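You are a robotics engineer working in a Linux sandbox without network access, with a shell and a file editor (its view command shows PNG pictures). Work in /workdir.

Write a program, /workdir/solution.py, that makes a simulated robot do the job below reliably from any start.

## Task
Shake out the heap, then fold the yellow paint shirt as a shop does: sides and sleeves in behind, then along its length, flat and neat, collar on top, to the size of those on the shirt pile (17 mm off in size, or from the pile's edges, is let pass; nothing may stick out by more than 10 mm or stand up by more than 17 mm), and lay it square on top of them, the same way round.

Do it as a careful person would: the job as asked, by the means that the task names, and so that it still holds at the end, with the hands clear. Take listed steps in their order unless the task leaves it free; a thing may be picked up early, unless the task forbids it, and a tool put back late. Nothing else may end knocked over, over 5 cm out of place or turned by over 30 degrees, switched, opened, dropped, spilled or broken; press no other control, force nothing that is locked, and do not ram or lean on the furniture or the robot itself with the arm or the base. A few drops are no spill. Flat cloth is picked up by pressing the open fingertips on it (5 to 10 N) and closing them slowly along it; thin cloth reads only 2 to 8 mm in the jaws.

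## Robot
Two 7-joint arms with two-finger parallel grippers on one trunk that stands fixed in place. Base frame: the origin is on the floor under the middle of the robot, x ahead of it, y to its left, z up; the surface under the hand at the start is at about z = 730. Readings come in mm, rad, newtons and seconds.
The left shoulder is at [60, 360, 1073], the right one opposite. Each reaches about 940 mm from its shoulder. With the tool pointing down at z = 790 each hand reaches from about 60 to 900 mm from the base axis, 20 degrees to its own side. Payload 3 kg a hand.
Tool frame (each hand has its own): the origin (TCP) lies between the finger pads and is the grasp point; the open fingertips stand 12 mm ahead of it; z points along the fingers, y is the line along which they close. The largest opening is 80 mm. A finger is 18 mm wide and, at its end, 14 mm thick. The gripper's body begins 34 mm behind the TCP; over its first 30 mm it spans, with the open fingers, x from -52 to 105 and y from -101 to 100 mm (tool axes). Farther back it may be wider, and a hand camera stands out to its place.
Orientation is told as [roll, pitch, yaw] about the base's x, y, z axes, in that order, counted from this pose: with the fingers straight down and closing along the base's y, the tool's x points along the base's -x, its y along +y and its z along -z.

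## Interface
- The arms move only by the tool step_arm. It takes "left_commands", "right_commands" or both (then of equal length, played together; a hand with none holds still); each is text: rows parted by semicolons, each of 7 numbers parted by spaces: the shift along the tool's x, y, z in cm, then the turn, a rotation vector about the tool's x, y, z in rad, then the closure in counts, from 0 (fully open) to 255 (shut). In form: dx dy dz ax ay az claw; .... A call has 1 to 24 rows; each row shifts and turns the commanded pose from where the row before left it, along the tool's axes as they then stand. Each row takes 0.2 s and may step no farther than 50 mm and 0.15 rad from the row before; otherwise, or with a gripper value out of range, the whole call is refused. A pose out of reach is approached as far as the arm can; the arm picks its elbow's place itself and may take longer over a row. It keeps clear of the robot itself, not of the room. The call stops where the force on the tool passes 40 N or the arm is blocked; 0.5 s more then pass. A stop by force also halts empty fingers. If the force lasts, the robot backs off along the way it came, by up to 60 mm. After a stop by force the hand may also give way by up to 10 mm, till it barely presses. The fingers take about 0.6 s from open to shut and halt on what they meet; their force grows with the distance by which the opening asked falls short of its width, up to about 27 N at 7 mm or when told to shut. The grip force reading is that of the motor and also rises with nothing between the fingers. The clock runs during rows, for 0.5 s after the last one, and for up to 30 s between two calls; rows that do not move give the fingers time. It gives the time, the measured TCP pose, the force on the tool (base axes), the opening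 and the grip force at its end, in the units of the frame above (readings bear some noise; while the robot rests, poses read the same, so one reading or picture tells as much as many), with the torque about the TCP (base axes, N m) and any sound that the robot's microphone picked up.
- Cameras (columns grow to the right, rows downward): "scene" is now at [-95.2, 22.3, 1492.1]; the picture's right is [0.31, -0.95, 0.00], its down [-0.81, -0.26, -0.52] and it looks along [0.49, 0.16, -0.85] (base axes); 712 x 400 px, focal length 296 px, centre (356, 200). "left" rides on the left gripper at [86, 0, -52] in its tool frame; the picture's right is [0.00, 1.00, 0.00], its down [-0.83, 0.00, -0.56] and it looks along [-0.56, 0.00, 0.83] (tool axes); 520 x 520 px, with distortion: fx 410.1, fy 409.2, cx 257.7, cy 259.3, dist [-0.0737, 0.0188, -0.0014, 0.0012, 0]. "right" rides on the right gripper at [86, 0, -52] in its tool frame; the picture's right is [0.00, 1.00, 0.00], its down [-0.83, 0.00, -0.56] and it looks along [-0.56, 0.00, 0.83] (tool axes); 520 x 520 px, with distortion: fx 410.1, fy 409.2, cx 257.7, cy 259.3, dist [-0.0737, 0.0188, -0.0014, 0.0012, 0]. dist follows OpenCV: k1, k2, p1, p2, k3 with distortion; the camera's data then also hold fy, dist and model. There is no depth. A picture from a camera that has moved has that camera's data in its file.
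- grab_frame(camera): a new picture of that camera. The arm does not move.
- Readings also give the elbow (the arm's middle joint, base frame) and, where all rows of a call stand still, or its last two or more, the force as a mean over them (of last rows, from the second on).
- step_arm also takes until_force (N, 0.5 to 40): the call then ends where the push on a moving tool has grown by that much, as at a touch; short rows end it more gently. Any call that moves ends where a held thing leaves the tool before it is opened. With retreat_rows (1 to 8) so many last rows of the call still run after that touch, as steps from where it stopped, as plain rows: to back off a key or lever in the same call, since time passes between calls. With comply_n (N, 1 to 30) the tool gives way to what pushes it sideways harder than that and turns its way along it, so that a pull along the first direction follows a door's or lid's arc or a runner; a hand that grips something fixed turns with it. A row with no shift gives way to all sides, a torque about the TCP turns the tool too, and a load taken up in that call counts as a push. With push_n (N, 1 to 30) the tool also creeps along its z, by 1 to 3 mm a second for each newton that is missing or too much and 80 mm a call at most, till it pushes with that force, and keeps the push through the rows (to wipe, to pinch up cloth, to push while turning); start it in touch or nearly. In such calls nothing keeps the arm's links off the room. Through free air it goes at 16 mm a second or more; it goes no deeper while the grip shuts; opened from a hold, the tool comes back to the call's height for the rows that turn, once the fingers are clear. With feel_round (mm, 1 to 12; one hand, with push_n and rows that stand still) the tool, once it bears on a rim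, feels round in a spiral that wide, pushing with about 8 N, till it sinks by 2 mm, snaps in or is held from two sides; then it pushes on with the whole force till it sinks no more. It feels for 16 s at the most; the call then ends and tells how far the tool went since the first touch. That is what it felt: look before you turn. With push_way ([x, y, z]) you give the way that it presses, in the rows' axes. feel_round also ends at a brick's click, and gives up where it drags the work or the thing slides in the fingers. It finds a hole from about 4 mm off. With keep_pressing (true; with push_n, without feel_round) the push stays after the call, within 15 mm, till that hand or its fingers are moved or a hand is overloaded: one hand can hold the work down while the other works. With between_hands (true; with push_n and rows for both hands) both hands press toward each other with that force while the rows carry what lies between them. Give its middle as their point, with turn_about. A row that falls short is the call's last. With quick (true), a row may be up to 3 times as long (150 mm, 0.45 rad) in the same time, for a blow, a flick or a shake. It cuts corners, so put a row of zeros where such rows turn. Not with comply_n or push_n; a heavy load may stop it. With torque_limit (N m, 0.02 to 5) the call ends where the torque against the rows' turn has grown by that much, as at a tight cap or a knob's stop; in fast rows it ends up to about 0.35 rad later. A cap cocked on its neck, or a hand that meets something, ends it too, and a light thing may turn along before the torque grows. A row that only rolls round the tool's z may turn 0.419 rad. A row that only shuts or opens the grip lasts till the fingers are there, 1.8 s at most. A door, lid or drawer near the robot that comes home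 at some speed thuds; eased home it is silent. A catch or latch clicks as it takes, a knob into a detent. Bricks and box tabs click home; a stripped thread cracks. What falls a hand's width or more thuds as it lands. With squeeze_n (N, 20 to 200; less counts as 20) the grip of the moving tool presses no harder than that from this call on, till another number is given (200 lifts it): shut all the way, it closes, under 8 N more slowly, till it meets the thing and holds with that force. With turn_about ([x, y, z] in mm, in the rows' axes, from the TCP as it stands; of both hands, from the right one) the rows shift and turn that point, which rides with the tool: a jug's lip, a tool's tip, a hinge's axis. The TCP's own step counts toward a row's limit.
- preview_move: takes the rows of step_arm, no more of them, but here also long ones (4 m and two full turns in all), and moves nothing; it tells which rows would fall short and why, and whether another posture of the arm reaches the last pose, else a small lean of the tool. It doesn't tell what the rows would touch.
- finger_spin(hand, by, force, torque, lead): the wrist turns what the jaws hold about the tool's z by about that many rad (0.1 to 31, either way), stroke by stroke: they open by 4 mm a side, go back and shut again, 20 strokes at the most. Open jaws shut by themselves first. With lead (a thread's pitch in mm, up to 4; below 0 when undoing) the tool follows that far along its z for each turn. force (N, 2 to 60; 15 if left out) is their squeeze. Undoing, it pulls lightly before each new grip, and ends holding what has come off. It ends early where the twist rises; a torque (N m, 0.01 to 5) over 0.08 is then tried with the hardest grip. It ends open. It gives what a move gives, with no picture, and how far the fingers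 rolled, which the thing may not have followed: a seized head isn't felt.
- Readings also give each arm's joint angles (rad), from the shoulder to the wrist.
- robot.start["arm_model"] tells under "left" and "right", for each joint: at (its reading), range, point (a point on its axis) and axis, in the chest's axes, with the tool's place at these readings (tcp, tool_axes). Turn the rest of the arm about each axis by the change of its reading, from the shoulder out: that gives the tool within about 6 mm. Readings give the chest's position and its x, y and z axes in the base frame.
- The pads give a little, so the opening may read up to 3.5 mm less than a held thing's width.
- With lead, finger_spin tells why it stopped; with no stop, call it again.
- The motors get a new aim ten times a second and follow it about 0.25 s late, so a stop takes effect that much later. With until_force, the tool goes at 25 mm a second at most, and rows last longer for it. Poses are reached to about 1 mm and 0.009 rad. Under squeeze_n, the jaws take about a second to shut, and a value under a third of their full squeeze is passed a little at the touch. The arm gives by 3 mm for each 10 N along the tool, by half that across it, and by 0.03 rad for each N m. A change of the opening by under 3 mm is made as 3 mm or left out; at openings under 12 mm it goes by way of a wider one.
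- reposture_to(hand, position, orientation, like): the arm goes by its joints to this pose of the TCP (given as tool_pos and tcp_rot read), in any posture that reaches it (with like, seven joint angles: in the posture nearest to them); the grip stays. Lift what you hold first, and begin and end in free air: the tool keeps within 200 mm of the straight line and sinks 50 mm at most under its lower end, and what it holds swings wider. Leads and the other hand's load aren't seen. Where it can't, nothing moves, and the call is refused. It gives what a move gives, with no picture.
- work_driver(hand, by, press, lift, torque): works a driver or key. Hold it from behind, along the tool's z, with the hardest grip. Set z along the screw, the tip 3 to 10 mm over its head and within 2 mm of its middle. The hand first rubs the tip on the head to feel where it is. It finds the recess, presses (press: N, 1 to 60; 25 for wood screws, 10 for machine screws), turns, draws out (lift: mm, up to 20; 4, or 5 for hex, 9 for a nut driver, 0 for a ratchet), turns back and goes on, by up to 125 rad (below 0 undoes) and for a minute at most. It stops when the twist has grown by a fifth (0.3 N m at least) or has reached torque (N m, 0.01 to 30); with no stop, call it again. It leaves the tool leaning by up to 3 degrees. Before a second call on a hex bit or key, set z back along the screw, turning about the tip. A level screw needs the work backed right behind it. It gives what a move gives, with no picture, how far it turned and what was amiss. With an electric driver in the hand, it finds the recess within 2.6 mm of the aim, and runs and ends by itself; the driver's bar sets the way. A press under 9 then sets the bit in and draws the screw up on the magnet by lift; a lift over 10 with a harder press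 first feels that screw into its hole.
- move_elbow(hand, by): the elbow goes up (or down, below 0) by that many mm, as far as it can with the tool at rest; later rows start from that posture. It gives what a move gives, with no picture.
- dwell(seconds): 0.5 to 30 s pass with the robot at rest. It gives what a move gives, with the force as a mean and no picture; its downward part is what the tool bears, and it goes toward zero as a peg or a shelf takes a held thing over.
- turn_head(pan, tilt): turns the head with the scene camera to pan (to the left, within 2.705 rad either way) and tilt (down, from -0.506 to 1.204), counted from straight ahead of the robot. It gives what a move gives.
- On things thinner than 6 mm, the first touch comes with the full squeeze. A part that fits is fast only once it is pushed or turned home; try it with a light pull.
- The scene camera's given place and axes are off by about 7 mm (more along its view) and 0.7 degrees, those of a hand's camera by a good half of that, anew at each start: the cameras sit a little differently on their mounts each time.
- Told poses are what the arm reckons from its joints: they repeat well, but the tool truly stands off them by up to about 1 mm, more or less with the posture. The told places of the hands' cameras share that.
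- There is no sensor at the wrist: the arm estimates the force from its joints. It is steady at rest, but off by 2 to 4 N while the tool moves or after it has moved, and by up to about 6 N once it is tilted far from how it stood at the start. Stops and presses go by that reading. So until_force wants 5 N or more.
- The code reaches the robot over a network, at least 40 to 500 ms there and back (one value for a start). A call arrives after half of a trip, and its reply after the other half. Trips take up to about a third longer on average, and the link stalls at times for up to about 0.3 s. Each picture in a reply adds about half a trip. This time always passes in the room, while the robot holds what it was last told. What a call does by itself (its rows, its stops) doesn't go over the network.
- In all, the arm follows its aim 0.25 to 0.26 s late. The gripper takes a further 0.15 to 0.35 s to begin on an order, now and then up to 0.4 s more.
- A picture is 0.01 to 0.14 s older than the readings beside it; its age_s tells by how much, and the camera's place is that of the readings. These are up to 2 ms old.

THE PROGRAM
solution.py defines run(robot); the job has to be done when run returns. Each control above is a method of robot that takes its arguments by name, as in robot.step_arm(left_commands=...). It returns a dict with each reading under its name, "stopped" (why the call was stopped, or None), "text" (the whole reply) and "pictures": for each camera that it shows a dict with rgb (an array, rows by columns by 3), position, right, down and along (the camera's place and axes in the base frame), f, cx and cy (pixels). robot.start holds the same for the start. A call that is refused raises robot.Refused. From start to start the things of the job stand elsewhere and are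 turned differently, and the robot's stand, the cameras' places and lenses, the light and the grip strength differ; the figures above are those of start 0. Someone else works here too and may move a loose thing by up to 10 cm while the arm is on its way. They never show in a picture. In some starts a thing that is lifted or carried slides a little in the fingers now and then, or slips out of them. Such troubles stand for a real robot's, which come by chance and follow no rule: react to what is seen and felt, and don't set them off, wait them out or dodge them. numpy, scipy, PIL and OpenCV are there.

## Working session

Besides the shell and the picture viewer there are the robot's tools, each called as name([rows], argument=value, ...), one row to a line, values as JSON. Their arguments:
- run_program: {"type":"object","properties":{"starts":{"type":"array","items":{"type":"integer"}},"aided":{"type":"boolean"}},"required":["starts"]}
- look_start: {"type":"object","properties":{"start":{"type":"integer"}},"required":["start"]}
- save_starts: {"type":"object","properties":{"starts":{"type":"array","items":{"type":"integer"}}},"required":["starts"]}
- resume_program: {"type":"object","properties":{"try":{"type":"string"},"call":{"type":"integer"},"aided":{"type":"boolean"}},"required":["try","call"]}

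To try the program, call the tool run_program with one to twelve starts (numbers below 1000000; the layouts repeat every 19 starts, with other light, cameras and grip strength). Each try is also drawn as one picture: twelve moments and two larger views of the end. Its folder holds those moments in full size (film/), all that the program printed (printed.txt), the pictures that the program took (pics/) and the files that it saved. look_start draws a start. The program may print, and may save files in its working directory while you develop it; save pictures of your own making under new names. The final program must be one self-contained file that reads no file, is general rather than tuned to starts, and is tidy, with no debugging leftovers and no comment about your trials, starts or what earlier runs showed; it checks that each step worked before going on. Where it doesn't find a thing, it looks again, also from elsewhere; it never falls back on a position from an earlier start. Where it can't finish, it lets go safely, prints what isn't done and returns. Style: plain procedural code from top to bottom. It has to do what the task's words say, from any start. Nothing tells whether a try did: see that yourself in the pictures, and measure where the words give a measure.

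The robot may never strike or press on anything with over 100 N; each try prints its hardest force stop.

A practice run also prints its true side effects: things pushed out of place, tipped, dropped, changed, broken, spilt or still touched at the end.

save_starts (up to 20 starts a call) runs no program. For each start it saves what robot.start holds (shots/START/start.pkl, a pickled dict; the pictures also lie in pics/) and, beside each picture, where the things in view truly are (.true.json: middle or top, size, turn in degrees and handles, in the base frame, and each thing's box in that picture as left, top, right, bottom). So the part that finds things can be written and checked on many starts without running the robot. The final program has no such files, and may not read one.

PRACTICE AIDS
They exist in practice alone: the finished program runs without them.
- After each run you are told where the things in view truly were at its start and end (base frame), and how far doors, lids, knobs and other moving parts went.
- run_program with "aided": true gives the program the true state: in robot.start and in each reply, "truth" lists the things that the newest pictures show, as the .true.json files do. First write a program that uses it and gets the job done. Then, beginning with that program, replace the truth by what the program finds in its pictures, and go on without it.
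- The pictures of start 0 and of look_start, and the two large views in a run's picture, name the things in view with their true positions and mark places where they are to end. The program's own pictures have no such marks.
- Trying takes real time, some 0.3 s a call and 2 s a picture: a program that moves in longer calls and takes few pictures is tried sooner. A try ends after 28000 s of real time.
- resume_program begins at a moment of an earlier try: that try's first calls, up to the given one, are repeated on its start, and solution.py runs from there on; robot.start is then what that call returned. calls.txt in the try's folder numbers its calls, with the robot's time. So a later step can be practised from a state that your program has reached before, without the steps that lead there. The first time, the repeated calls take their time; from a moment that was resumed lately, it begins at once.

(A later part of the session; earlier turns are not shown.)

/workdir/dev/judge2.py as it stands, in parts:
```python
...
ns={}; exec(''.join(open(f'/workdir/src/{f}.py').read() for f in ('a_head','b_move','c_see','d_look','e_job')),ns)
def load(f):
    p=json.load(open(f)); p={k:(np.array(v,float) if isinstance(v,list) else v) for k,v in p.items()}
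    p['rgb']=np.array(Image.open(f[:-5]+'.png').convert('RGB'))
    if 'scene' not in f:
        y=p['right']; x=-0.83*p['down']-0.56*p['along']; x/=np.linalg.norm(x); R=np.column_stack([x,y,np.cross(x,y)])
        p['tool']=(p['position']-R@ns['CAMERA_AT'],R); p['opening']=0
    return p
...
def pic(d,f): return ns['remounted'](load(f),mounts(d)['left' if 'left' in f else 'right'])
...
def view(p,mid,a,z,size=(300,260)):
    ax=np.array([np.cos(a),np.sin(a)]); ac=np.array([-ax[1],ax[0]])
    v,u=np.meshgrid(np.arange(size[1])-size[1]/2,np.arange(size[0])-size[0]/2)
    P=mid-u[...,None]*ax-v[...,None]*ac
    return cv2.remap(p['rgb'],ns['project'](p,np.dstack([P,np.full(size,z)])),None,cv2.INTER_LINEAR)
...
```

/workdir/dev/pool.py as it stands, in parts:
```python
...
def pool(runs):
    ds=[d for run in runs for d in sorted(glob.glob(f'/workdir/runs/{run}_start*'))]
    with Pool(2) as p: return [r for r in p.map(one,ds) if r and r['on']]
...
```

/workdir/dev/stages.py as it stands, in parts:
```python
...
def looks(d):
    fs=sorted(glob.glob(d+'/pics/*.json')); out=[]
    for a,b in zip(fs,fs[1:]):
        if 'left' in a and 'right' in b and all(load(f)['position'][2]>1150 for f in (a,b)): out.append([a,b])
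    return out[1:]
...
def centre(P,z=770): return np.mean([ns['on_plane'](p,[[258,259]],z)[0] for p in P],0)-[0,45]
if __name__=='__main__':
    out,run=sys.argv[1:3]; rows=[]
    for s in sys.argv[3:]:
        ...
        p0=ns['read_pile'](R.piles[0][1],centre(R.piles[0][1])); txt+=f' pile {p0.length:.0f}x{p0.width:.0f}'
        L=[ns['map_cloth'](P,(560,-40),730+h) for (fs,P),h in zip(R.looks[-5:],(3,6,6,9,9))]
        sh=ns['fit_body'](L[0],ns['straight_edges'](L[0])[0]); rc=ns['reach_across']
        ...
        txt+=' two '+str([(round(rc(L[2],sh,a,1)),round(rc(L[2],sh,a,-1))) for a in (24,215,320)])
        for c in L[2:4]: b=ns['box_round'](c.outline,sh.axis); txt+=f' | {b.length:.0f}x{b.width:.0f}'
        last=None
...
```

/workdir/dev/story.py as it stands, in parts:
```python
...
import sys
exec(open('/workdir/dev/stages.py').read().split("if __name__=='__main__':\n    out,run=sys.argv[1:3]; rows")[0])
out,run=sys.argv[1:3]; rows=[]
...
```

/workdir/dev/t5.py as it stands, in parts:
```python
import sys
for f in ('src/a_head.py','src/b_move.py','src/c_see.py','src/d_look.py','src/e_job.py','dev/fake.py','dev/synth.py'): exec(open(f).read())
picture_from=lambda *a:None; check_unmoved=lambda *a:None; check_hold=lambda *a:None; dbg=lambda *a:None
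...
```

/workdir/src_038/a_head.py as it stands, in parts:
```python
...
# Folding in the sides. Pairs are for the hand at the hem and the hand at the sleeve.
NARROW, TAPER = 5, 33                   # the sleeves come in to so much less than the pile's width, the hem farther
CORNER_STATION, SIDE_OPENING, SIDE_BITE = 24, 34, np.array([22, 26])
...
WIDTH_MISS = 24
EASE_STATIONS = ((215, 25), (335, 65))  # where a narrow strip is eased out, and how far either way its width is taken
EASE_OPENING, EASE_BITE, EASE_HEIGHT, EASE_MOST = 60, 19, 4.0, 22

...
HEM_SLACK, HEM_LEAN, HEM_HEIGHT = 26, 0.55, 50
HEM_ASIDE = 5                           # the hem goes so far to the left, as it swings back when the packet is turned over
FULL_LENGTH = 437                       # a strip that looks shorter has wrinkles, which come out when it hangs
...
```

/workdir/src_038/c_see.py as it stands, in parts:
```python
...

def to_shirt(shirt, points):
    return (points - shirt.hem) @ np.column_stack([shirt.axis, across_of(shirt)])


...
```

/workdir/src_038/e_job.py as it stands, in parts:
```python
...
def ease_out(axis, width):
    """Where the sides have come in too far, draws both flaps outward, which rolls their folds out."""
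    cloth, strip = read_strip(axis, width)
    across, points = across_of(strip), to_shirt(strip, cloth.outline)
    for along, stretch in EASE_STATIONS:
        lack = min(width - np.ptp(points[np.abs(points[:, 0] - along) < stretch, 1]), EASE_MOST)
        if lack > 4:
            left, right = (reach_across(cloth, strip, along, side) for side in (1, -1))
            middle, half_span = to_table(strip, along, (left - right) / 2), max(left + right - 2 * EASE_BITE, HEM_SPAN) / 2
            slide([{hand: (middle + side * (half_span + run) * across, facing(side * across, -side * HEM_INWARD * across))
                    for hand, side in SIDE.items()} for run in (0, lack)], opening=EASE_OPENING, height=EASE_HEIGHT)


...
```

View /tmp/j38.png

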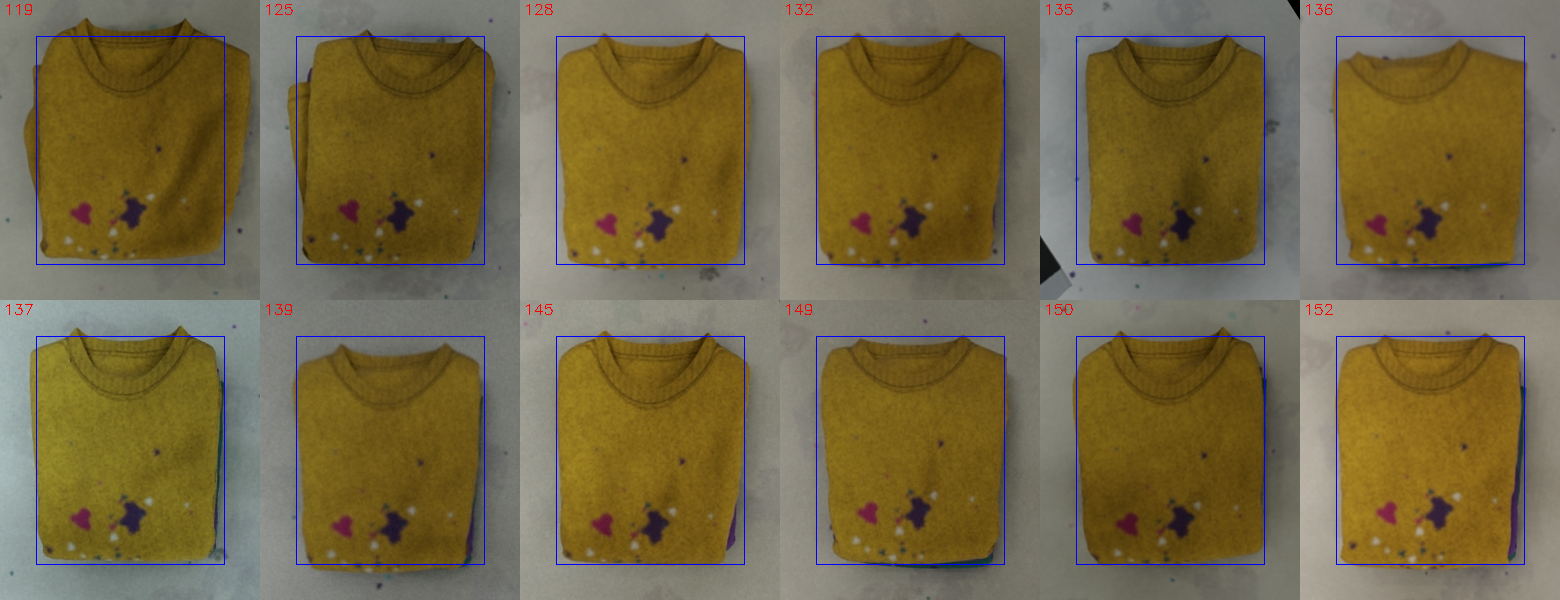

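View /tmp/s38.png

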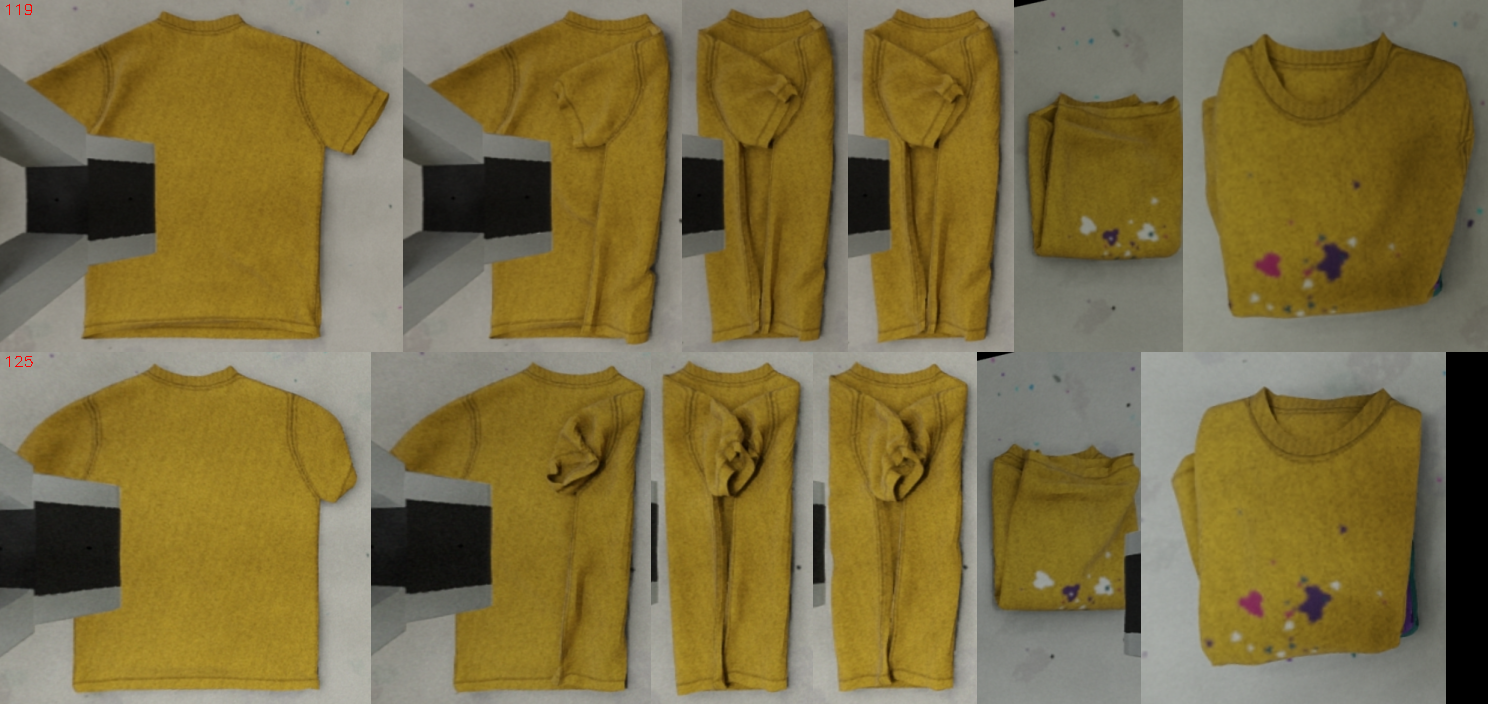

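```bash
cd /workdir; for s in 119 128; do python - <<EOF
L=[l.split() for l in open('runs/038_start$s/calls.txt') if l[0].isdigit()]
print($s,' '.join(f"{l[0]}:{l[1]}{l[3][0]}" for l in L[105:185]))
EOF
done; ls runs/038_start119/film | tr '\n' ' '; cat > /tmp/z.py <<'EOF'
exec(open('/workdir/dev/stages.py').read().split("if __name__=='__main__':\n    out,run=sys.argv[1:3]; rows")[0])
rows=[]
for run in ('037','038'):
  for d in sorted(glob.glob(f'/workdir/runs/{run}_start*')):
    Ls=looks(d); L=[]
    for fs in Ls[-5:]:
        P=[pic(d,f) for f in fs]; c=ns['map_cloth'](P,(560,-40),736)
        if c and c.area<100000: L.append((P,c))
    txt=d[-12:]
    for P,c in L[:2]:
        b=ns['box_round'](c.outline,np.array([-1.,0])); b.hem=b.middle-b.axis*b.length/2; q=ns['to_shirt'](b,c.outline)
        txt+=' | '+' '.join(f'{np.ptp(q[np.abs(q[:,0]-a)<6,1]):.0f}' for a in (24,120,215,335))+f' box {b.width:.0f}'
    print(txt)
    im=view(L[1][0][0],b.middle,np.arctan2(b.axis[1],b.axis[0]),738,(460,210))[150:]
    P,c=L[2]; b=ns['box_round'](c.outline,np.array([-1.,0])); a=np.arctan2(b.axis[1],b.axis[0])
    im=np.vstack([im]+[view(p,b.middle,a,755,(250,210)) for p in P[:1]]); im=cv2.resize(im,None,fx=.63,fy=.63,interpolation=cv2.INTER_AREA); cv2.putText(im,d[-3:],(3,14),0,0.5,(255,0,0),1); rows.append(im)
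Image.fromarray(np.vstack([np.hstack(rows[i:i+12]) for i in (0,12)])).save('/tmp/z.png')
EOF
python /tmp/z.py
```

```text
119 106:230.3r 107:231.6r 108:232.0g 109:232.8g 110:236.7s 111:237.2g 112:237.9g 113:240.4s 114:241.6s 115:243.4s 116:248.4s 117:250.0s 118:251.9s 119:255.7r 120:260.0r 121:261.6s 122:262.1g 123:262.8g 124:265.3r 125:267.3s 126:267.8g 127:270.2s 128:270.7g 129:276.3s 130:277.7s 131:282.8s 132:283.9s 133:285.7s 134:291.4s 135:292.5s 136:294.1s 137:296.1s 138:296.6g 139:298.8s 140:299.3g 141:303.7r 142:305.7r 143:306.2g 144:307.0g 145:310.7s 146:311.2g 147:312.0g 148:314.5s 149:315.7s 150:317.7s 151:321.5s 152:325.9s 153:330.6s 154:333.1s 155:336.4s 156:339.3r 157:341.6s 158:342.1g 159:344.4s 160:344.9g 161:346.4r 162:349.1s 163:352.4s 164:353.9s 165:357.2s 166:358.7s 167:361.9s 168:363.3s 169:366.5s 170:367.9s 171:371.2s 172:373.2s 173:376.4s 174:378.0s 175:381.2s 176:382.8s 177:385.9s 178:387.5s 179:388.7r 180:390.9s 181:391.4g 182:393.4s 183:393.9g 184:396.9r 185:398.8r
128 106:190.1s 107:191.4s 108:192.7s 109:194.8r 110:196.9r 111:199.0s 112:199.2g 113:199.4g 114:202.3s 115:202.4g 116:202.7g 117:204.7s 118:205.6s 119:207.0s 120:210.8s 121:212.2s 122:214.5s 123:218.9r 124:223.1r 125:224.4s 126:224.8g 127:225.1g 128:226.8r 129:228.7s 130:228.8g 131:230.4s 132:230.6g 133:235.0s 134:236.1s 135:241.6s 136:244.0s 137:244.8s 138:246.1s 139:251.6s 140:253.2s 141:254.1s 142:255.4s 143:257.1s 144:257.2g 145:258.9s 146:259.1g 147:262.4r 148:263.9r 149:264.1g 150:264.4g 151:267.0s 152:267.2g 153:267.4g 154:269.4s 155:270.3s 156:271.1s 157:272.8s 158:277.0s 159:280.3s 160:284.6s 161:290.3s 162:293.3s 163:296.0r 164:297.8s 165:298.0g 166:299.6s 167:299.7g 168:300.8r 169:303.2s 170:305.9s 171:307.1s 172:310.3s 173:312.1s 174:314.8s 175:316.8s 176:319.8s 177:321.0s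 178:323.6s 179:325.3s 180:328.4s 181:329.8s 182:332.5s 183:334.0s 184:336.6s 185:337.9s
00_0s.png 01_27s.png 02_44s.png 03_75s.png 04_100s.png 05_129s.png 06_165s.png 07_205s.png 08_256s.png 09_322s.png 10_397s.png 11_481s.png 037_start116 | 141 154 166 165 box 170 | 144 163 176 179 box 182
037_start118 | 144 159 172 175 box 178 | 143 159 171 174 box 178
037_start123 | 144 164 169 179 box 182 | 145 166 171 180 box 183
037_start124 | 144 161 169 176 box 185 | 143 161 170 176 box 185
037_start126 | 143 158 167 175 box 176 | 145 165 170 176 box 177
037_start131 | 145 158 165 175 box 176 | 144 163 179 177 box 180
037_start133 | 136 155 158 160 box 168 | 147 166 174 175 box 179
037_start134 | 138 154 166 172 box 178 | 142 159 179 177 box 180
037_start140 | 143 160 170 172 box 177 | 144 160 171 172 box 177
037_start141 | 143 164 172 182 box 183 | 142 163 171 181 box 183
037_start146 | 144 162 165 172 box 173 | 145 165 172 174 box 177
037_start167 | 148 158 166 174 box 175 | 153 169 180 175 box 181
038_start119 | 145 163 174 182 box 182 | 145 163 174 182 box 182
038_start125 | 143 157 164 171 box 178 | 150 165 173 174 box 180
038_start128 | 142 157 169 177 box 178 | 143 161 180 178 box 181
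038_start132 | 142 157 170 176 box 179 | 142 157 171 177 box 179
038_start135 | 134 151 156 170 box 175 | 134 156 167 172 box 175
038_start136 | 141 160 170 179 box 180 | 142 165 172 180 box 180
038_start137 | 144 159 170 173 box 175 | 143 164 176 174 box 179
038_start139 | 139 151 160 162 box 163 | 144 162 175 179 box 181
038_start145 | 141 157 165 168 box 170 | 143 163 169 180 box 182
038_start149 | 145 154 158 163 box 169 | 154 165 176 179 box 180
038_start150 | 147 164 177 177 box 178 | 148 164 177 177 box 178
038_start152 | 146 151 162 165 box 168 | 149 161 170 174 box 178
```

View /tmp/z.png

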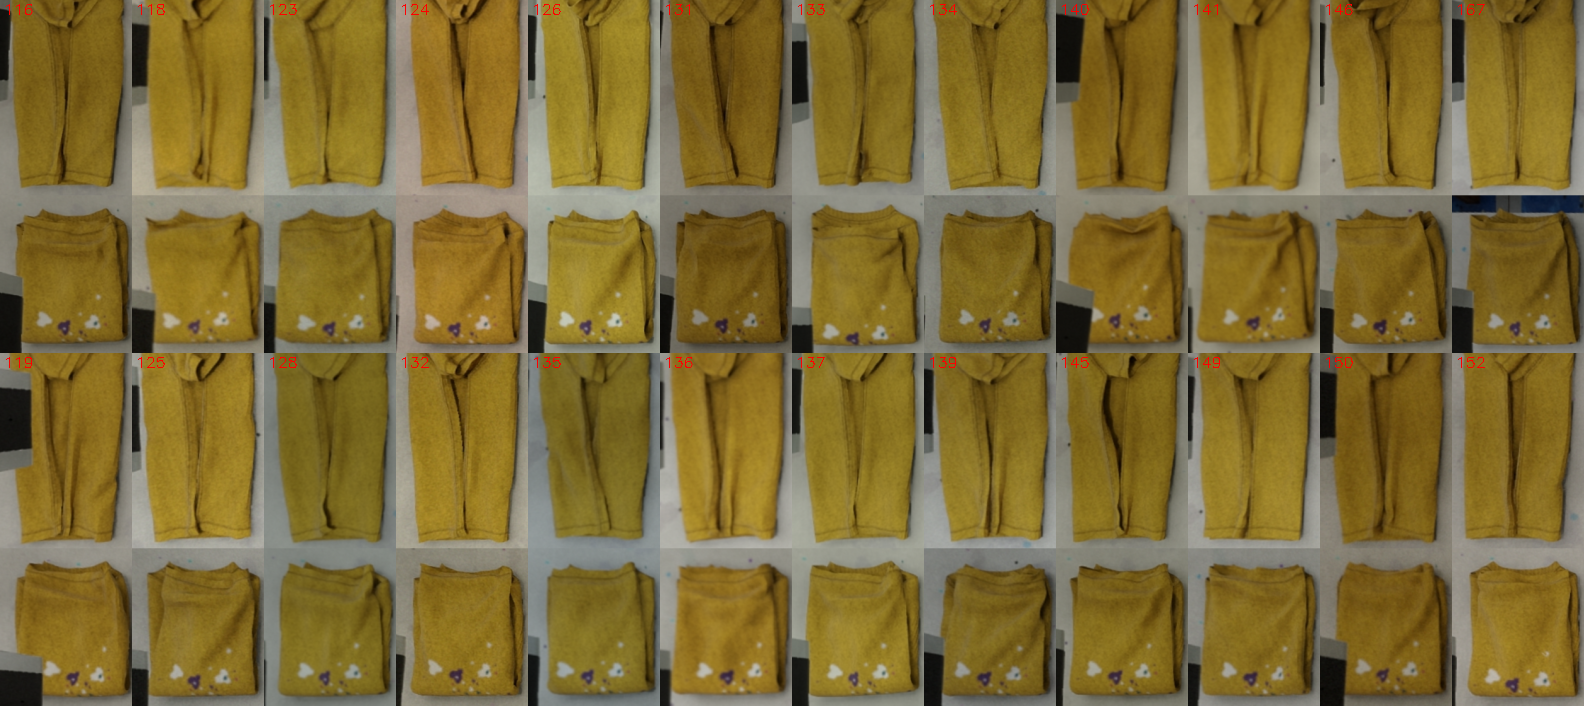

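View /workdir/runs/038_start119/film.png

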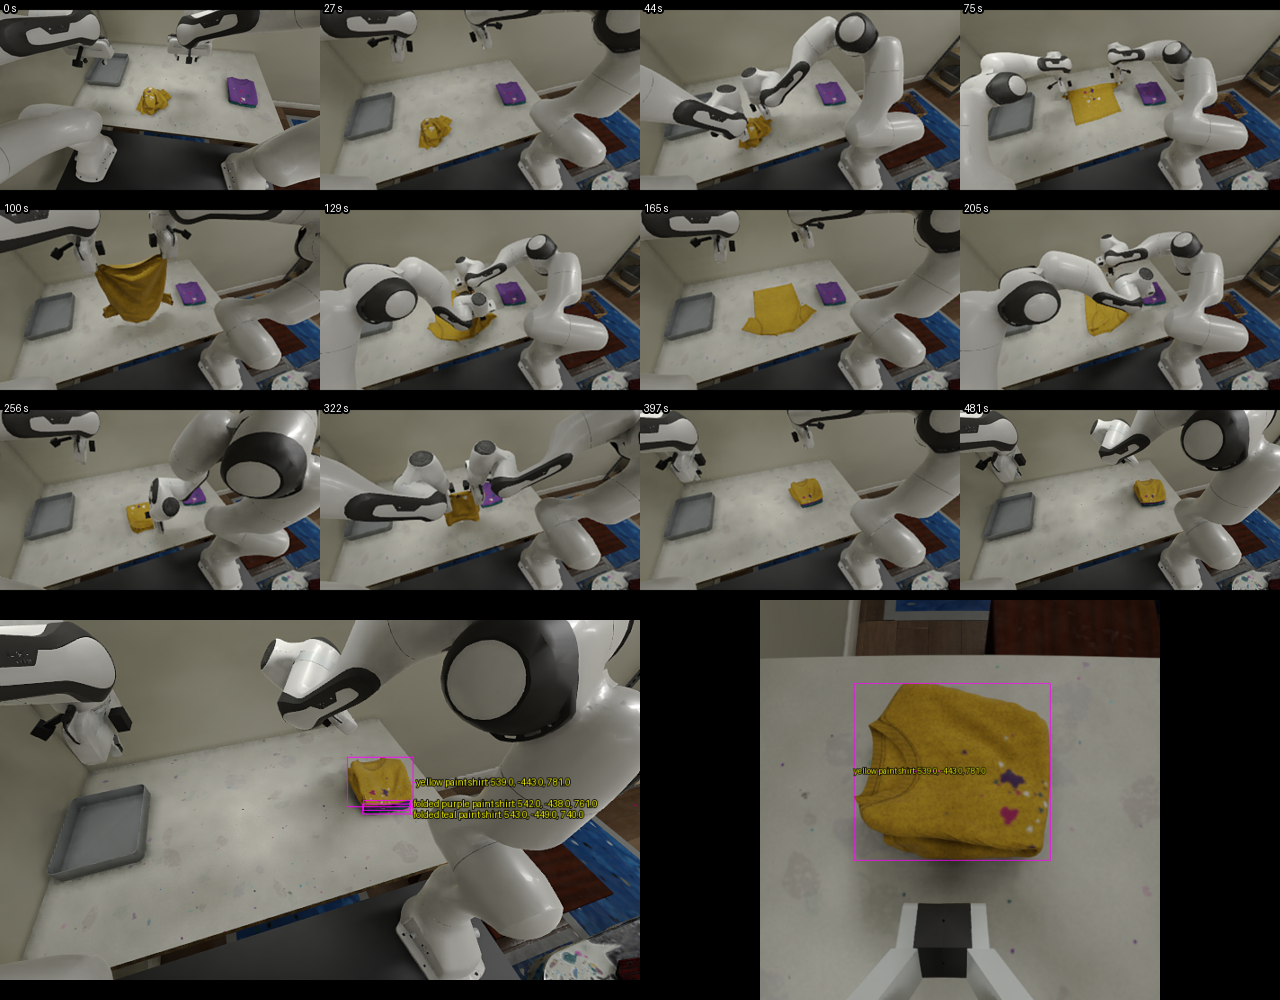

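```bash
cd /workdir; python - <<'EOF'
def sub(p,pairs):
    s=open(p).read()
    for a,b in pairs:
        assert s.count(a)==1,a
        s=s.replace(a,b)
    open(p,'w').write(s)
sub('src/a_head.py',[
("HEM_ASIDE = 5 ","HEM_ASIDE = 2 "),
("NARROW, TAPER = 5, 33 ","NARROW, TAPER = 5, 35 "),
("EASE_STATIONS = ((215, 25), (335, 65))  # where a narrow strip is eased out, and how far either way its width is taken\n",
 "EASE_STATIONS = ((215, 25, 10), (335, 65, 0))       # distance from the hem, stretch measured either way, taper left there\n"),
])
sub('src/e_job.py',[
("    for along, stretch in EASE_STATIONS:\n","    for along, stretch, taper in EASE_STATIONS:\n"),
("lack = min(width - np.ptp(","lack = min(width - taper - np.ptp("),
])
EOF
cat src/a_head.py src/b_move.py src/c_see.py src/d_look.py src/e_job.py > solution.py; python -m py_compile solution.py; diff solution_038.py solution.py; python - <<'EOF'
import sys,pickle,glob
exec(open('/workdir/dev/judge2.py').read().split("if __name__")[0])
for s in (127,114,115,112):
    d=f'/workdir/runs/035_start{s}'; r=pickle.load(open(d+'/pool.pkl','rb'))
    ns['look']=lambda h=3: ns['map_cloth']([pic(d,f) for f in r['files'][2]],(560,-40),730+h)
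    ns['slide']=lambda st,**k: print(s,[{h:np.round(v[0]).tolist() for h,v in x.items()} for x in st])
    ns['ease_out'](r['axis'],174)
EOF
```

```text
41c41
< NARROW, TAPER = 5, 33                   # the sleeves come in to so much less than the pile's width, the hem farther
---
> NARROW, TAPER = 5, 35                   # the sleeves come in to so much less than the pile's width, the hem farther
46c46
< EASE_STATIONS = ((215, 25), (335, 65))  # where a narrow strip is eased out, and how far either way its width is taken
---
> EASE_STATIONS = ((215, 25, 10), (335, 65, 0))       # distance from the hem, stretch measured either way, taper left there
53c53
< HEM_ASIDE = 5                           # the hem goes so far to the left, as it swings back when the packet is turned over
---
> HEM_ASIDE = 2                           # the hem goes so far to the left, as it swings back when the packet is turned over
976,977c976,977
<     for along, stretch in EASE_STATIONS:
<         lack = min(width - np.ptp(points[np.abs(points[:, 0] - along) < stretch, 1]), EASE_MOST)
---
>     for along, stretch, taper in EASE_STATIONS:
>         lack = min(width - taper - np.ptp(points[np.abs(points[:, 0] - along) < stretch, 1]), EASE_MOST)
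127 [{'left': [550.0, 12.0], 'right': [551.0, -106.0]}, {'left': [550.0, 18.0], 'right': [551.0, -112.0]}]
127 [{'left': [430.0, 11.0], 'right': [431.0, -113.0]}, {'left': [430.0, 23.0], 'right': [431.0, -125.0]}]
114 [{'left': [431.0, 0.0], 'right': [437.0, -117.0]}, {'left': [430.0, 15.0], 'right': [438.0, -132.0]}]
115 [{'left': [547.0, 35.0], 'right': [554.0, -79.0]}, {'left': [547.0, 47.0], 'right': [554.0, -91.0]}]
```

run_program(starts=[138,142,143,144,147,151,153,154,159,160,165,168])

```text
start 138: the program ran to its end; ended at 370 s after 213 calls; force stops 0; side effects: none; picture: runs/039_start138/film.png
truly, at the start (base frame, mm): yellow paint shirt middle [391.0, 127.0, 762.0], its own corners (two of the hem, then the upper outer ends) [[312.0, 123.0, 731.0], [384.0, 132.0, 731.0], [440.0, 29.0, 731.0], [336.0, 204.0, 731.0]], the middle of its top edge [475.0, 105.0, 735.0], 20% lying open; laundry tray middle [637.0, 504.0, 755.0], turned 1.0 degrees
truly, at the end (base frame, mm): yellow paint shirt middle [534.0, -439.0, 784.0], its own corners (two of the hem, then the upper outer ends) [[611.0, -433.0, 777.0], [611.0, -512.0, 774.0], [570.0, -397.0, 782.0], [570.0, -483.0, 786.0]], the middle of its top edge [653.0, -452.0, 773.0], 28% lying open; folded purple paint shirt middle [544.0, -440.0, 761.0], turned -96.0 degrees; folded teal paint shirt middle [541.0, -451.0, 740.0], turned -98.0 degrees

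start 142: the program ran to its end; ended at 380 s after 209 calls; force stops 0; side effects: none; picture: runs/039_start142/film.png
truly, at the start (base frame, mm): yellow paint shirt middle [391.0, 27.0, 762.0], its own corners (two of the hem, then the upper outer ends) [[312.0, 23.0, 731.0], [384.0, 32.0, 731.0], [440.0, -71.0, 731.0], [336.0, 104.0, 731.0]], the middle of its top edge [475.0, 5.0, 735.0], 20% lying open; laundry tray middle [612.0, 386.0, 755.0], turned 3.0 degrees; folded purple paint shirt middle [592.0, -507.0, 761.0], turned -57.0 degrees
truly, at the end (base frame, mm): yellow paint shirt middle [575.0, -520.0, 783.0], its own corners (two of the hem, then the upper outer ends) [[654.0, -456.0, 778.0], [674.0, -505.0, 777.0], [616.0, -509.0, 777.0], [601.0, -545.0, 788.0]], the middle of its top edge [677.0, -470.0, 773.0], 27% lying open; folded purple paint shirt middle [584.0, -506.0, 761.0], turned -62.0 degrees; folded teal paint shirt middle [584.0, -510.0, 740.0], turned -61.0 degrees; laundry tray middle [612.0, 386.0, 755.0], turned 3.0 degrees

start 143: the program ran to its end; ended at 362 s after 215 calls; force stops 0; side effects: none; picture: runs/039_start143/film.png
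truly, at the start (base frame, mm): yellow paint shirt middle [391.0, 77.0, 762.0], its own corners (two of the hem, then the upper outer ends) [[312.0, 73.0, 731.0], [384.0, 82.0, 731.0], [440.0, -21.0, 731.0], [336.0, 154.0, 731.0]], the middle of its top edge [475.0, 55.0, 735.0], 20% lying open; laundry tray middle [643.0, 429.0, 755.0], turned 9.0 degrees
truly, at the end (base frame, mm): yellow paint shirt middle [598.0, -473.0, 784.0], its own corners (two of the hem, then the upper outer ends) [[683.0, -426.0, 789.0], [660.0, -529.0, 776.0], [619.0, -459.0, 784.0], [649.0, -530.0, 788.0]], the middle of its top edge [713.0, -506.0, 773.0], 29% lying open; folded purple paint shirt middle [602.0, -480.0, 761.0], turned -106.0 degrees; folded teal paint shirt middle [598.0, -487.0, 740.0], turned -108.0 degrees; laundry tray middle [643.0, 429.0, 755.0], turned 9.0 degrees

start 144: the program ran to its end; ended at 410 s after 240 calls; force stops 0; side effects: none; picture: runs/039_start144/film.png
truly, at the start (base frame, mm): yellow paint shirt middle [391.0, 127.0, 762.0], its own corners (two of the hem, then the upper outer ends) [[312.0, 123.0, 731.0], [384.0, 132.0, 731.0], [440.0, 29.0, 731.0], [336.0, 204.0, 731.0]], the middle of its top edge [475.0, 105.0, 735.0], 20% lying open; laundry tray middle [662.0, 495.0, 755.0], turned -5.0 degrees
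truly, at the end (base frame, mm): yellow paint shirt middle [624.0, -407.0, 783.0], its own corners (two of the hem, then the upper outer ends) [[683.0, -352.0, 782.0], [712.0, -416.0, 776.0], [659.0, -419.0, 789.0], [671.0, -363.0, 781.0]], the middle of its top edge [742.0, -373.0, 770.0], 29% lying open; folded purple paint shirt middle [631.0, -409.0, 761.0], turned -72.0 degrees; folded teal paint shirt middle [633.0, -413.0, 740.0], turned -74.0 degrees

start 147: the program ran to its end; ended at 471 s after 225 calls; force stops 0; side effects: none; picture: runs/039_start147/film.png
truly, at the start (base frame, mm): yellow paint shirt middle [391.0, 77.0, 762.0], its own corners (two of the hem, then the upper outer ends) [[312.0, 73.0, 731.0], [384.0, 82.0, 731.0], [440.0, -21.0, 731.0], [336.0, 154.0, 731.0]], the middle of its top edge [475.0, 55.0, 735.0], 20% lying open; laundry tray middle [567.0, 446.0, 755.0], turned 3.0 degrees
truly, at the end (base frame, mm): yellow paint shirt middle [666.0, -492.0, 781.0], its own corners (two of the hem, then the upper outer ends) [[746.0, -405.0, 738.0], [752.0, -549.0, 775.0], [695.0, -492.0, 776.0], [736.0, -517.0, 777.0]], the middle of its top edge [787.0, -503.0, 773.0], 31% lying open; folded purple paint shirt middle [670.0, -496.0, 761.0], turned -92.0 degrees; folded teal paint shirt middle [670.0, -504.0, 740.0], turned -95.0 degrees; laundry tray middle [567.0, 446.0, 755.0], turned 3.0 degrees
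Not done: the shirt does not lie square on the pile

start 151: the program ran to its end; ended at 439 s after 231 calls; force stops 0; side effects: none; picture: runs/039_start151/film.png
truly, at the start (base frame, mm): yellow paint shirt middle [441.0, 127.0, 762.0], its own corners (two of the hem, then the upper outer ends) [[362.0, 123.0, 731.0], [434.0, 132.0, 731.0], [490.0, 29.0, 731.0], [386.0, 204.0, 731.0]], the middle of its top edge [525.0, 105.0, 735.0], 20% lying open; laundry tray middle [721.0, 492.0, 755.0], turned 4.0 degrees
truly, at the end (base frame, mm): yellow paint shirt middle [608.0, -466.0, 784.0], its own corners (two of the hem, then the upper outer ends) [[699.0, -465.0, 777.0], [696.0, -510.0, 777.0], [661.0, -514.0, 783.0], [644.0, -475.0, 787.0]], the middle of its top edge [722.0, -480.0, 773.0], 27% lying open; folded purple paint shirt middle [621.0, -472.0, 761.0], turned -100.0 degrees; folded teal paint shirt middle [618.0, -482.0, 740.0], turned -103.0 degrees

start 153: the program ran to its end; ended at 402 s after 217 calls; force stops 0; side effects: none; picture: runs/039_start153/film.png
truly, at the start (base frame, mm): yellow paint shirt middle [441.0, 77.0, 762.0], its own corners (two of the hem, then the upper outer ends) [[362.0, 73.0, 731.0], [434.0, 82.0, 731.0], [490.0, -21.0, 731.0], [386.0, 154.0, 731.0]], the middle of its top edge [525.0, 55.0, 735.0], 20% lying open; laundry tray middle [647.0, 418.0, 755.0], turned -15.0 degrees; folded purple paint shirt middle [656.0, -439.0, 761.0], turned -59.0 degrees; folded teal paint shirt middle [658.0, -451.0, 740.0], turned -61.0 degrees
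truly, at the end (base frame, mm): yellow paint shirt middle [642.0, -429.0, 784.0], its own corners (two of the hem, then the upper outer ends) [[706.0, -378.0, 777.0], [738.0, -417.0, 776.0], [659.0, -395.0, 781.0], [698.0, -441.0, 798.0]], the middle of its top edge [738.0, -362.0, 773.0], 27% lying open; folded purple paint shirt middle [656.0, -430.0, 761.0], turned -58.0 degrees; folded teal paint shirt middle [656.0, -439.0, 740.0], turned -60.0 degrees; laundry tray middle [647.0, 418.0, 755.0], turned -15.0 degrees

start 154: the program ran to its end; ended at 411 s after 210 calls; force stops 0; side effects: none; picture: runs/039_start154/film.png
truly, at the start (base frame, mm): yellow paint shirt middle [391.0, 27.0, 762.0], its own corners (two of the hem, then the upper outer ends) [[312.0, 23.0, 731.0], [384.0, 32.0, 731.0], [440.0, -71.0, 731.0], [336.0, 104.0, 731.0]], the middle of its top edge [475.0, 5.0, 735.0], 20% lying open; laundry tray middle [654.0, 416.0, 755.0], turned 1.0 degrees; folded purple paint shirt middle [579.0, -509.0, 761.0], turned -123.0 degrees
truly, at the end (base frame, mm): yellow paint shirt middle [572.0, -496.0, 784.0], its own corners (two of the hem, then the upper outer ends) [[658.0, -541.0, 775.0], [626.0, -572.0, 777.0], [606.0, -498.0, 782.0], [565.0, -558.0, 788.0]], the middle of its top edge [660.0, -571.0, 773.0], 27% lying open; folded purple paint shirt middle [581.0, -499.0, 761.0], turned -124.0 degrees; folded teal paint shirt middle [573.0, -499.0, 740.0], turned -126.0 degrees; laundry tray middle [654.0, 416.0, 755.0], turned 1.0 degrees

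start 159: the program ran to its end; ended at 451 s after 246 calls; force stops 0; side effects: none; picture: runs/039_start159/film.png
truly, at the start (base frame, mm): yellow paint shirt middle [391.0, 27.0, 762.0], its own corners (two of the hem, then the upper outer ends) [[312.0, 23.0, 731.0], [384.0, 32.0, 731.0], [440.0, -71.0, 731.0], [336.0, 104.0, 731.0]], the middle of its top edge [475.0, 5.0, 735.0], 20% lying open; laundry tray middle [565.0, 417.0, 755.0], turned 1.0 degrees
truly, at the end (base frame, mm): yellow paint shirt middle [688.0, -530.0, 784.0], its own corners (two of the hem, then the upper outer ends) [[775.0, -542.0, 776.0], [749.0, -604.0, 777.0], [700.0, -520.0, 783.0], [707.0, -534.0, 798.0]], the middle of its top edge [799.0, -563.0, 773.0], 28% lying open; folded purple paint shirt middle [694.0, -528.0, 761.0], turned -105.0 degrees; folded teal paint shirt middle [690.0, -535.0, 740.0], turned -107.0 degrees; laundry tray middle [565.0, 417.0, 755.0], turned 1.0 degrees

start 160: the program ran to its end; ended at 404 s after 235 calls; force stops 2, the hardest at 40 N; side effects: none; picture: runs/039_start160/film.png
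truly, at the start (base frame, mm): yellow paint shirt middle [491.0, 77.0, 762.0], its own corners (two of the hem, then the upper outer ends) [[412.0, 73.0, 731.0], [484.0, 82.0, 731.0], [540.0, -21.0, 731.0], [436.0, 154.0, 731.0]], the middle of its top edge [575.0, 55.0, 735.0], 20% lying open; laundry tray middle [742.0, 440.0, 755.0], turned 0.0 degrees
truly, at the end (base frame, mm): yellow paint shirt middle [810.0, -485.0, 783.0], its own corners (two of the hem, then the upper outer ends) [[887.0, -404.0, 773.0], [907.0, -510.0, 774.0], [837.0, -468.0, 781.0], [846.0, -524.0, 794.0]], the middle of its top edge [924.0, -463.0, 773.0], 29% lying open; folded purple paint shirt middle [822.0, -488.0, 761.0], turned -79.0 degrees; folded teal paint shirt middle [822.0, -486.0, 740.0], turned -80.0 degrees

start 165: the program ran to its end; ended at 389 s after 221 calls; force stops 0; side effects: none; picture: runs/039_start165/film.png
truly, at the start (base frame, mm): yellow paint shirt middle [491.0, 27.0, 762.0], its own corners (two of the hem, then the upper outer ends) [[412.0, 23.0, 731.0], [484.0, 31.0, 731.0], [540.0, -71.0, 731.0], [436.0, 104.0, 731.0]], the middle of its top edge [575.0, 5.0, 735.0], 20% lying open; laundry tray middle [749.0, 381.0, 755.0], turned -5.0 degrees
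truly, at the end (base frame, mm): yellow paint shirt middle [652.0, -490.0, 783.0], its own corners (two of the hem, then the upper outer ends) [[727.0, -507.0, 777.0], [706.0, -560.0, 774.0], [675.0, -457.0, 785.0], [686.0, -552.0, 792.0]], the middle of its top edge [769.0, -532.0, 773.0], 28% lying open; folded purple paint shirt middle [668.0, -489.0, 761.0], turned -111.0 degrees; folded teal paint shirt middle [663.0, -491.0, 740.0], turned -114.0 degrees

start 168: the program ran to its end; ended at 413 s after 238 calls; force stops 0; side effects: none; picture: runs/039_start168/film.png
truly, at the start (base frame, mm): yellow paint shirt middle [485.0, 9.0, 762.0], its own corners (two of the hem, then the upper outer ends) [[564.0, 13.0, 731.0], [492.0, 4.0, 731.0], [436.0, 107.0, 731.0], [540.0, -68.0, 731.0]], the middle of its top edge [401.0, 31.0, 735.0], 20% lying open; laundry tray middle [688.0, 400.0, 755.0], turned -8.0 degrees
truly, at the end (base frame, mm): yellow paint shirt middle [732.0, -581.0, 783.0], its own corners (two of the hem, then the upper outer ends) [[820.0, -535.0, 780.0], [831.0, -609.0, 779.0], [760.0, -542.0, 780.0], [757.0, -610.0, 791.0]], the middle of its top edge [847.0, -564.0, 773.0], 29% lying open; folded purple paint shirt middle [739.0, -583.0, 761.0], turned -82.0 degrees; folded teal paint shirt middle [741.0, -585.0, 740.0], turned -84.0 degrees
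```

```bash
cd /workdir; cp solution.py solution_039.py; cp -r src src_039; A="138:544,-440,-96 142:584,-506,-62 143:602,-480,-106 144:631,-409,-72 147:670,-496,-92 151:621,-472,-100 153:656,-430,-58 154:581,-499,-124 159:694,-528,-105 160:822,-488,-79 165:668,-489,-111 168:739,-583,-82"; python dev/judge2.py /tmp/j39.png 039 $A; python dev/height2.py /tmp/h39.png 039 $A & python dev/story.py /tmp/s39.png 039 147 143 160 144; wait
```

```text
138 over c/f/l/r [ 6. -1. -2.  5.] box 232x192 3deg w [170. 182. 185.] 
142 over c/f/l/r [ -6.   7. -11.  12.] box 227x188 -2deg w [169. 182. 188.] 
143 over c/f/l/r [ 9. -3.  4.  2.] box 234x195 0deg w [182. 191. 194.] 
144 over c/f/l/r [ 5.  2.  8. -0.] box 235x197 0deg w [169. 188. 195.] 
147 over c/f/l/r [13. -1.  9.  7.] box 241x204 -1deg w [170. 195. 202.] Not done: the shirt does not lie square on the pile
151 over c/f/l/r [ -2.   9.   4. -11.] box 229x181 5deg w [154. 172. 177.] 
153 over c/f/l/r [  1.   3.   7. -16.] box 231x179 3deg w [161. 175. 177.] 
154 over c/f/l/r [ 2.  4. -5. 10.] box 226x184 -5deg w [145. 179. 182.] 
159 over c/f/l/r [-1. -3. -5.  3.] box 225x188 1deg w [163. 176. 186.] 
160 over c/f/l/r [-2.  2.  8.  2.] box 228x199 1deg w [172. 194. 197.] 
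165 over c/f/l/r [ 4.  6. -3.  4.] box 237x188 1deg w [168. 183. 182.] 
168 over c/f/l/r [-3.  0.  3.  0.] box 224x193 2deg w [172. 187. 192.] 
147  432x493 435x329 437x180 437x180 218x183 | 235x209 | 238x210 | 239x205 | 240x204 | 240x205
143  435x496 438x325 443x184 443x184 218x186 | 232x205 | 233x204 | 234x193 | 234x194 | 234x195
160  436x496 437x329 443x185 443x184 214x189 | 223x199 | 228x199 | 228x202 | 229x202 | 228x203 | 227x199
144  442x475 446x315 446x173 443x181 225x179 | 235x198 | 236x200 | 234x198 | 235x199 | 235x197
138 pct 10/50/90/99.5 [13. 22. 26. 38.] top - median 16.0 cover 33455
142 pct 10/50/90/99.5 [16. 21. 26. 30.] top - median 9.0 cover 32970
143 pct 10/50/90/99.5 [14. 21. 32. 44.] top - median 23.0 cover 35701
144 pct 10/50/90/99.5 [13. 21. 25. 29.] top - median 8.0 cover 36325
147 pct 10/50/90/99.5 [13. 20. 24. 32.] top - median 12.0 cover 36463
151 pct 10/50/90/99.5 [16. 22. 29. 32.] top - median 10.0 cover 31455
153 pct 10/50/90/99.5 [16. 23. 29. 32.] top - median 9.0 cover 31706
154 pct 10/50/90/99.5 [16. 24. 26. 29.] top - median 5.0 cover 32476
159 pct 10/50/90/99.5 [18. 23. 32. 36.] top - median 13.0 cover 32220
160 pct 10/50/90/99.5 [14. 19. 27. 34.] top - median 15.0 cover 33387
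165 pct 10/50/90/99.5 [11. 21. 26. 28.] top - median 7.0 cover 32876
168 pct 10/50/90/99.5 [15. 20. 24. 38.] top - median 18.0 cover 29596
```

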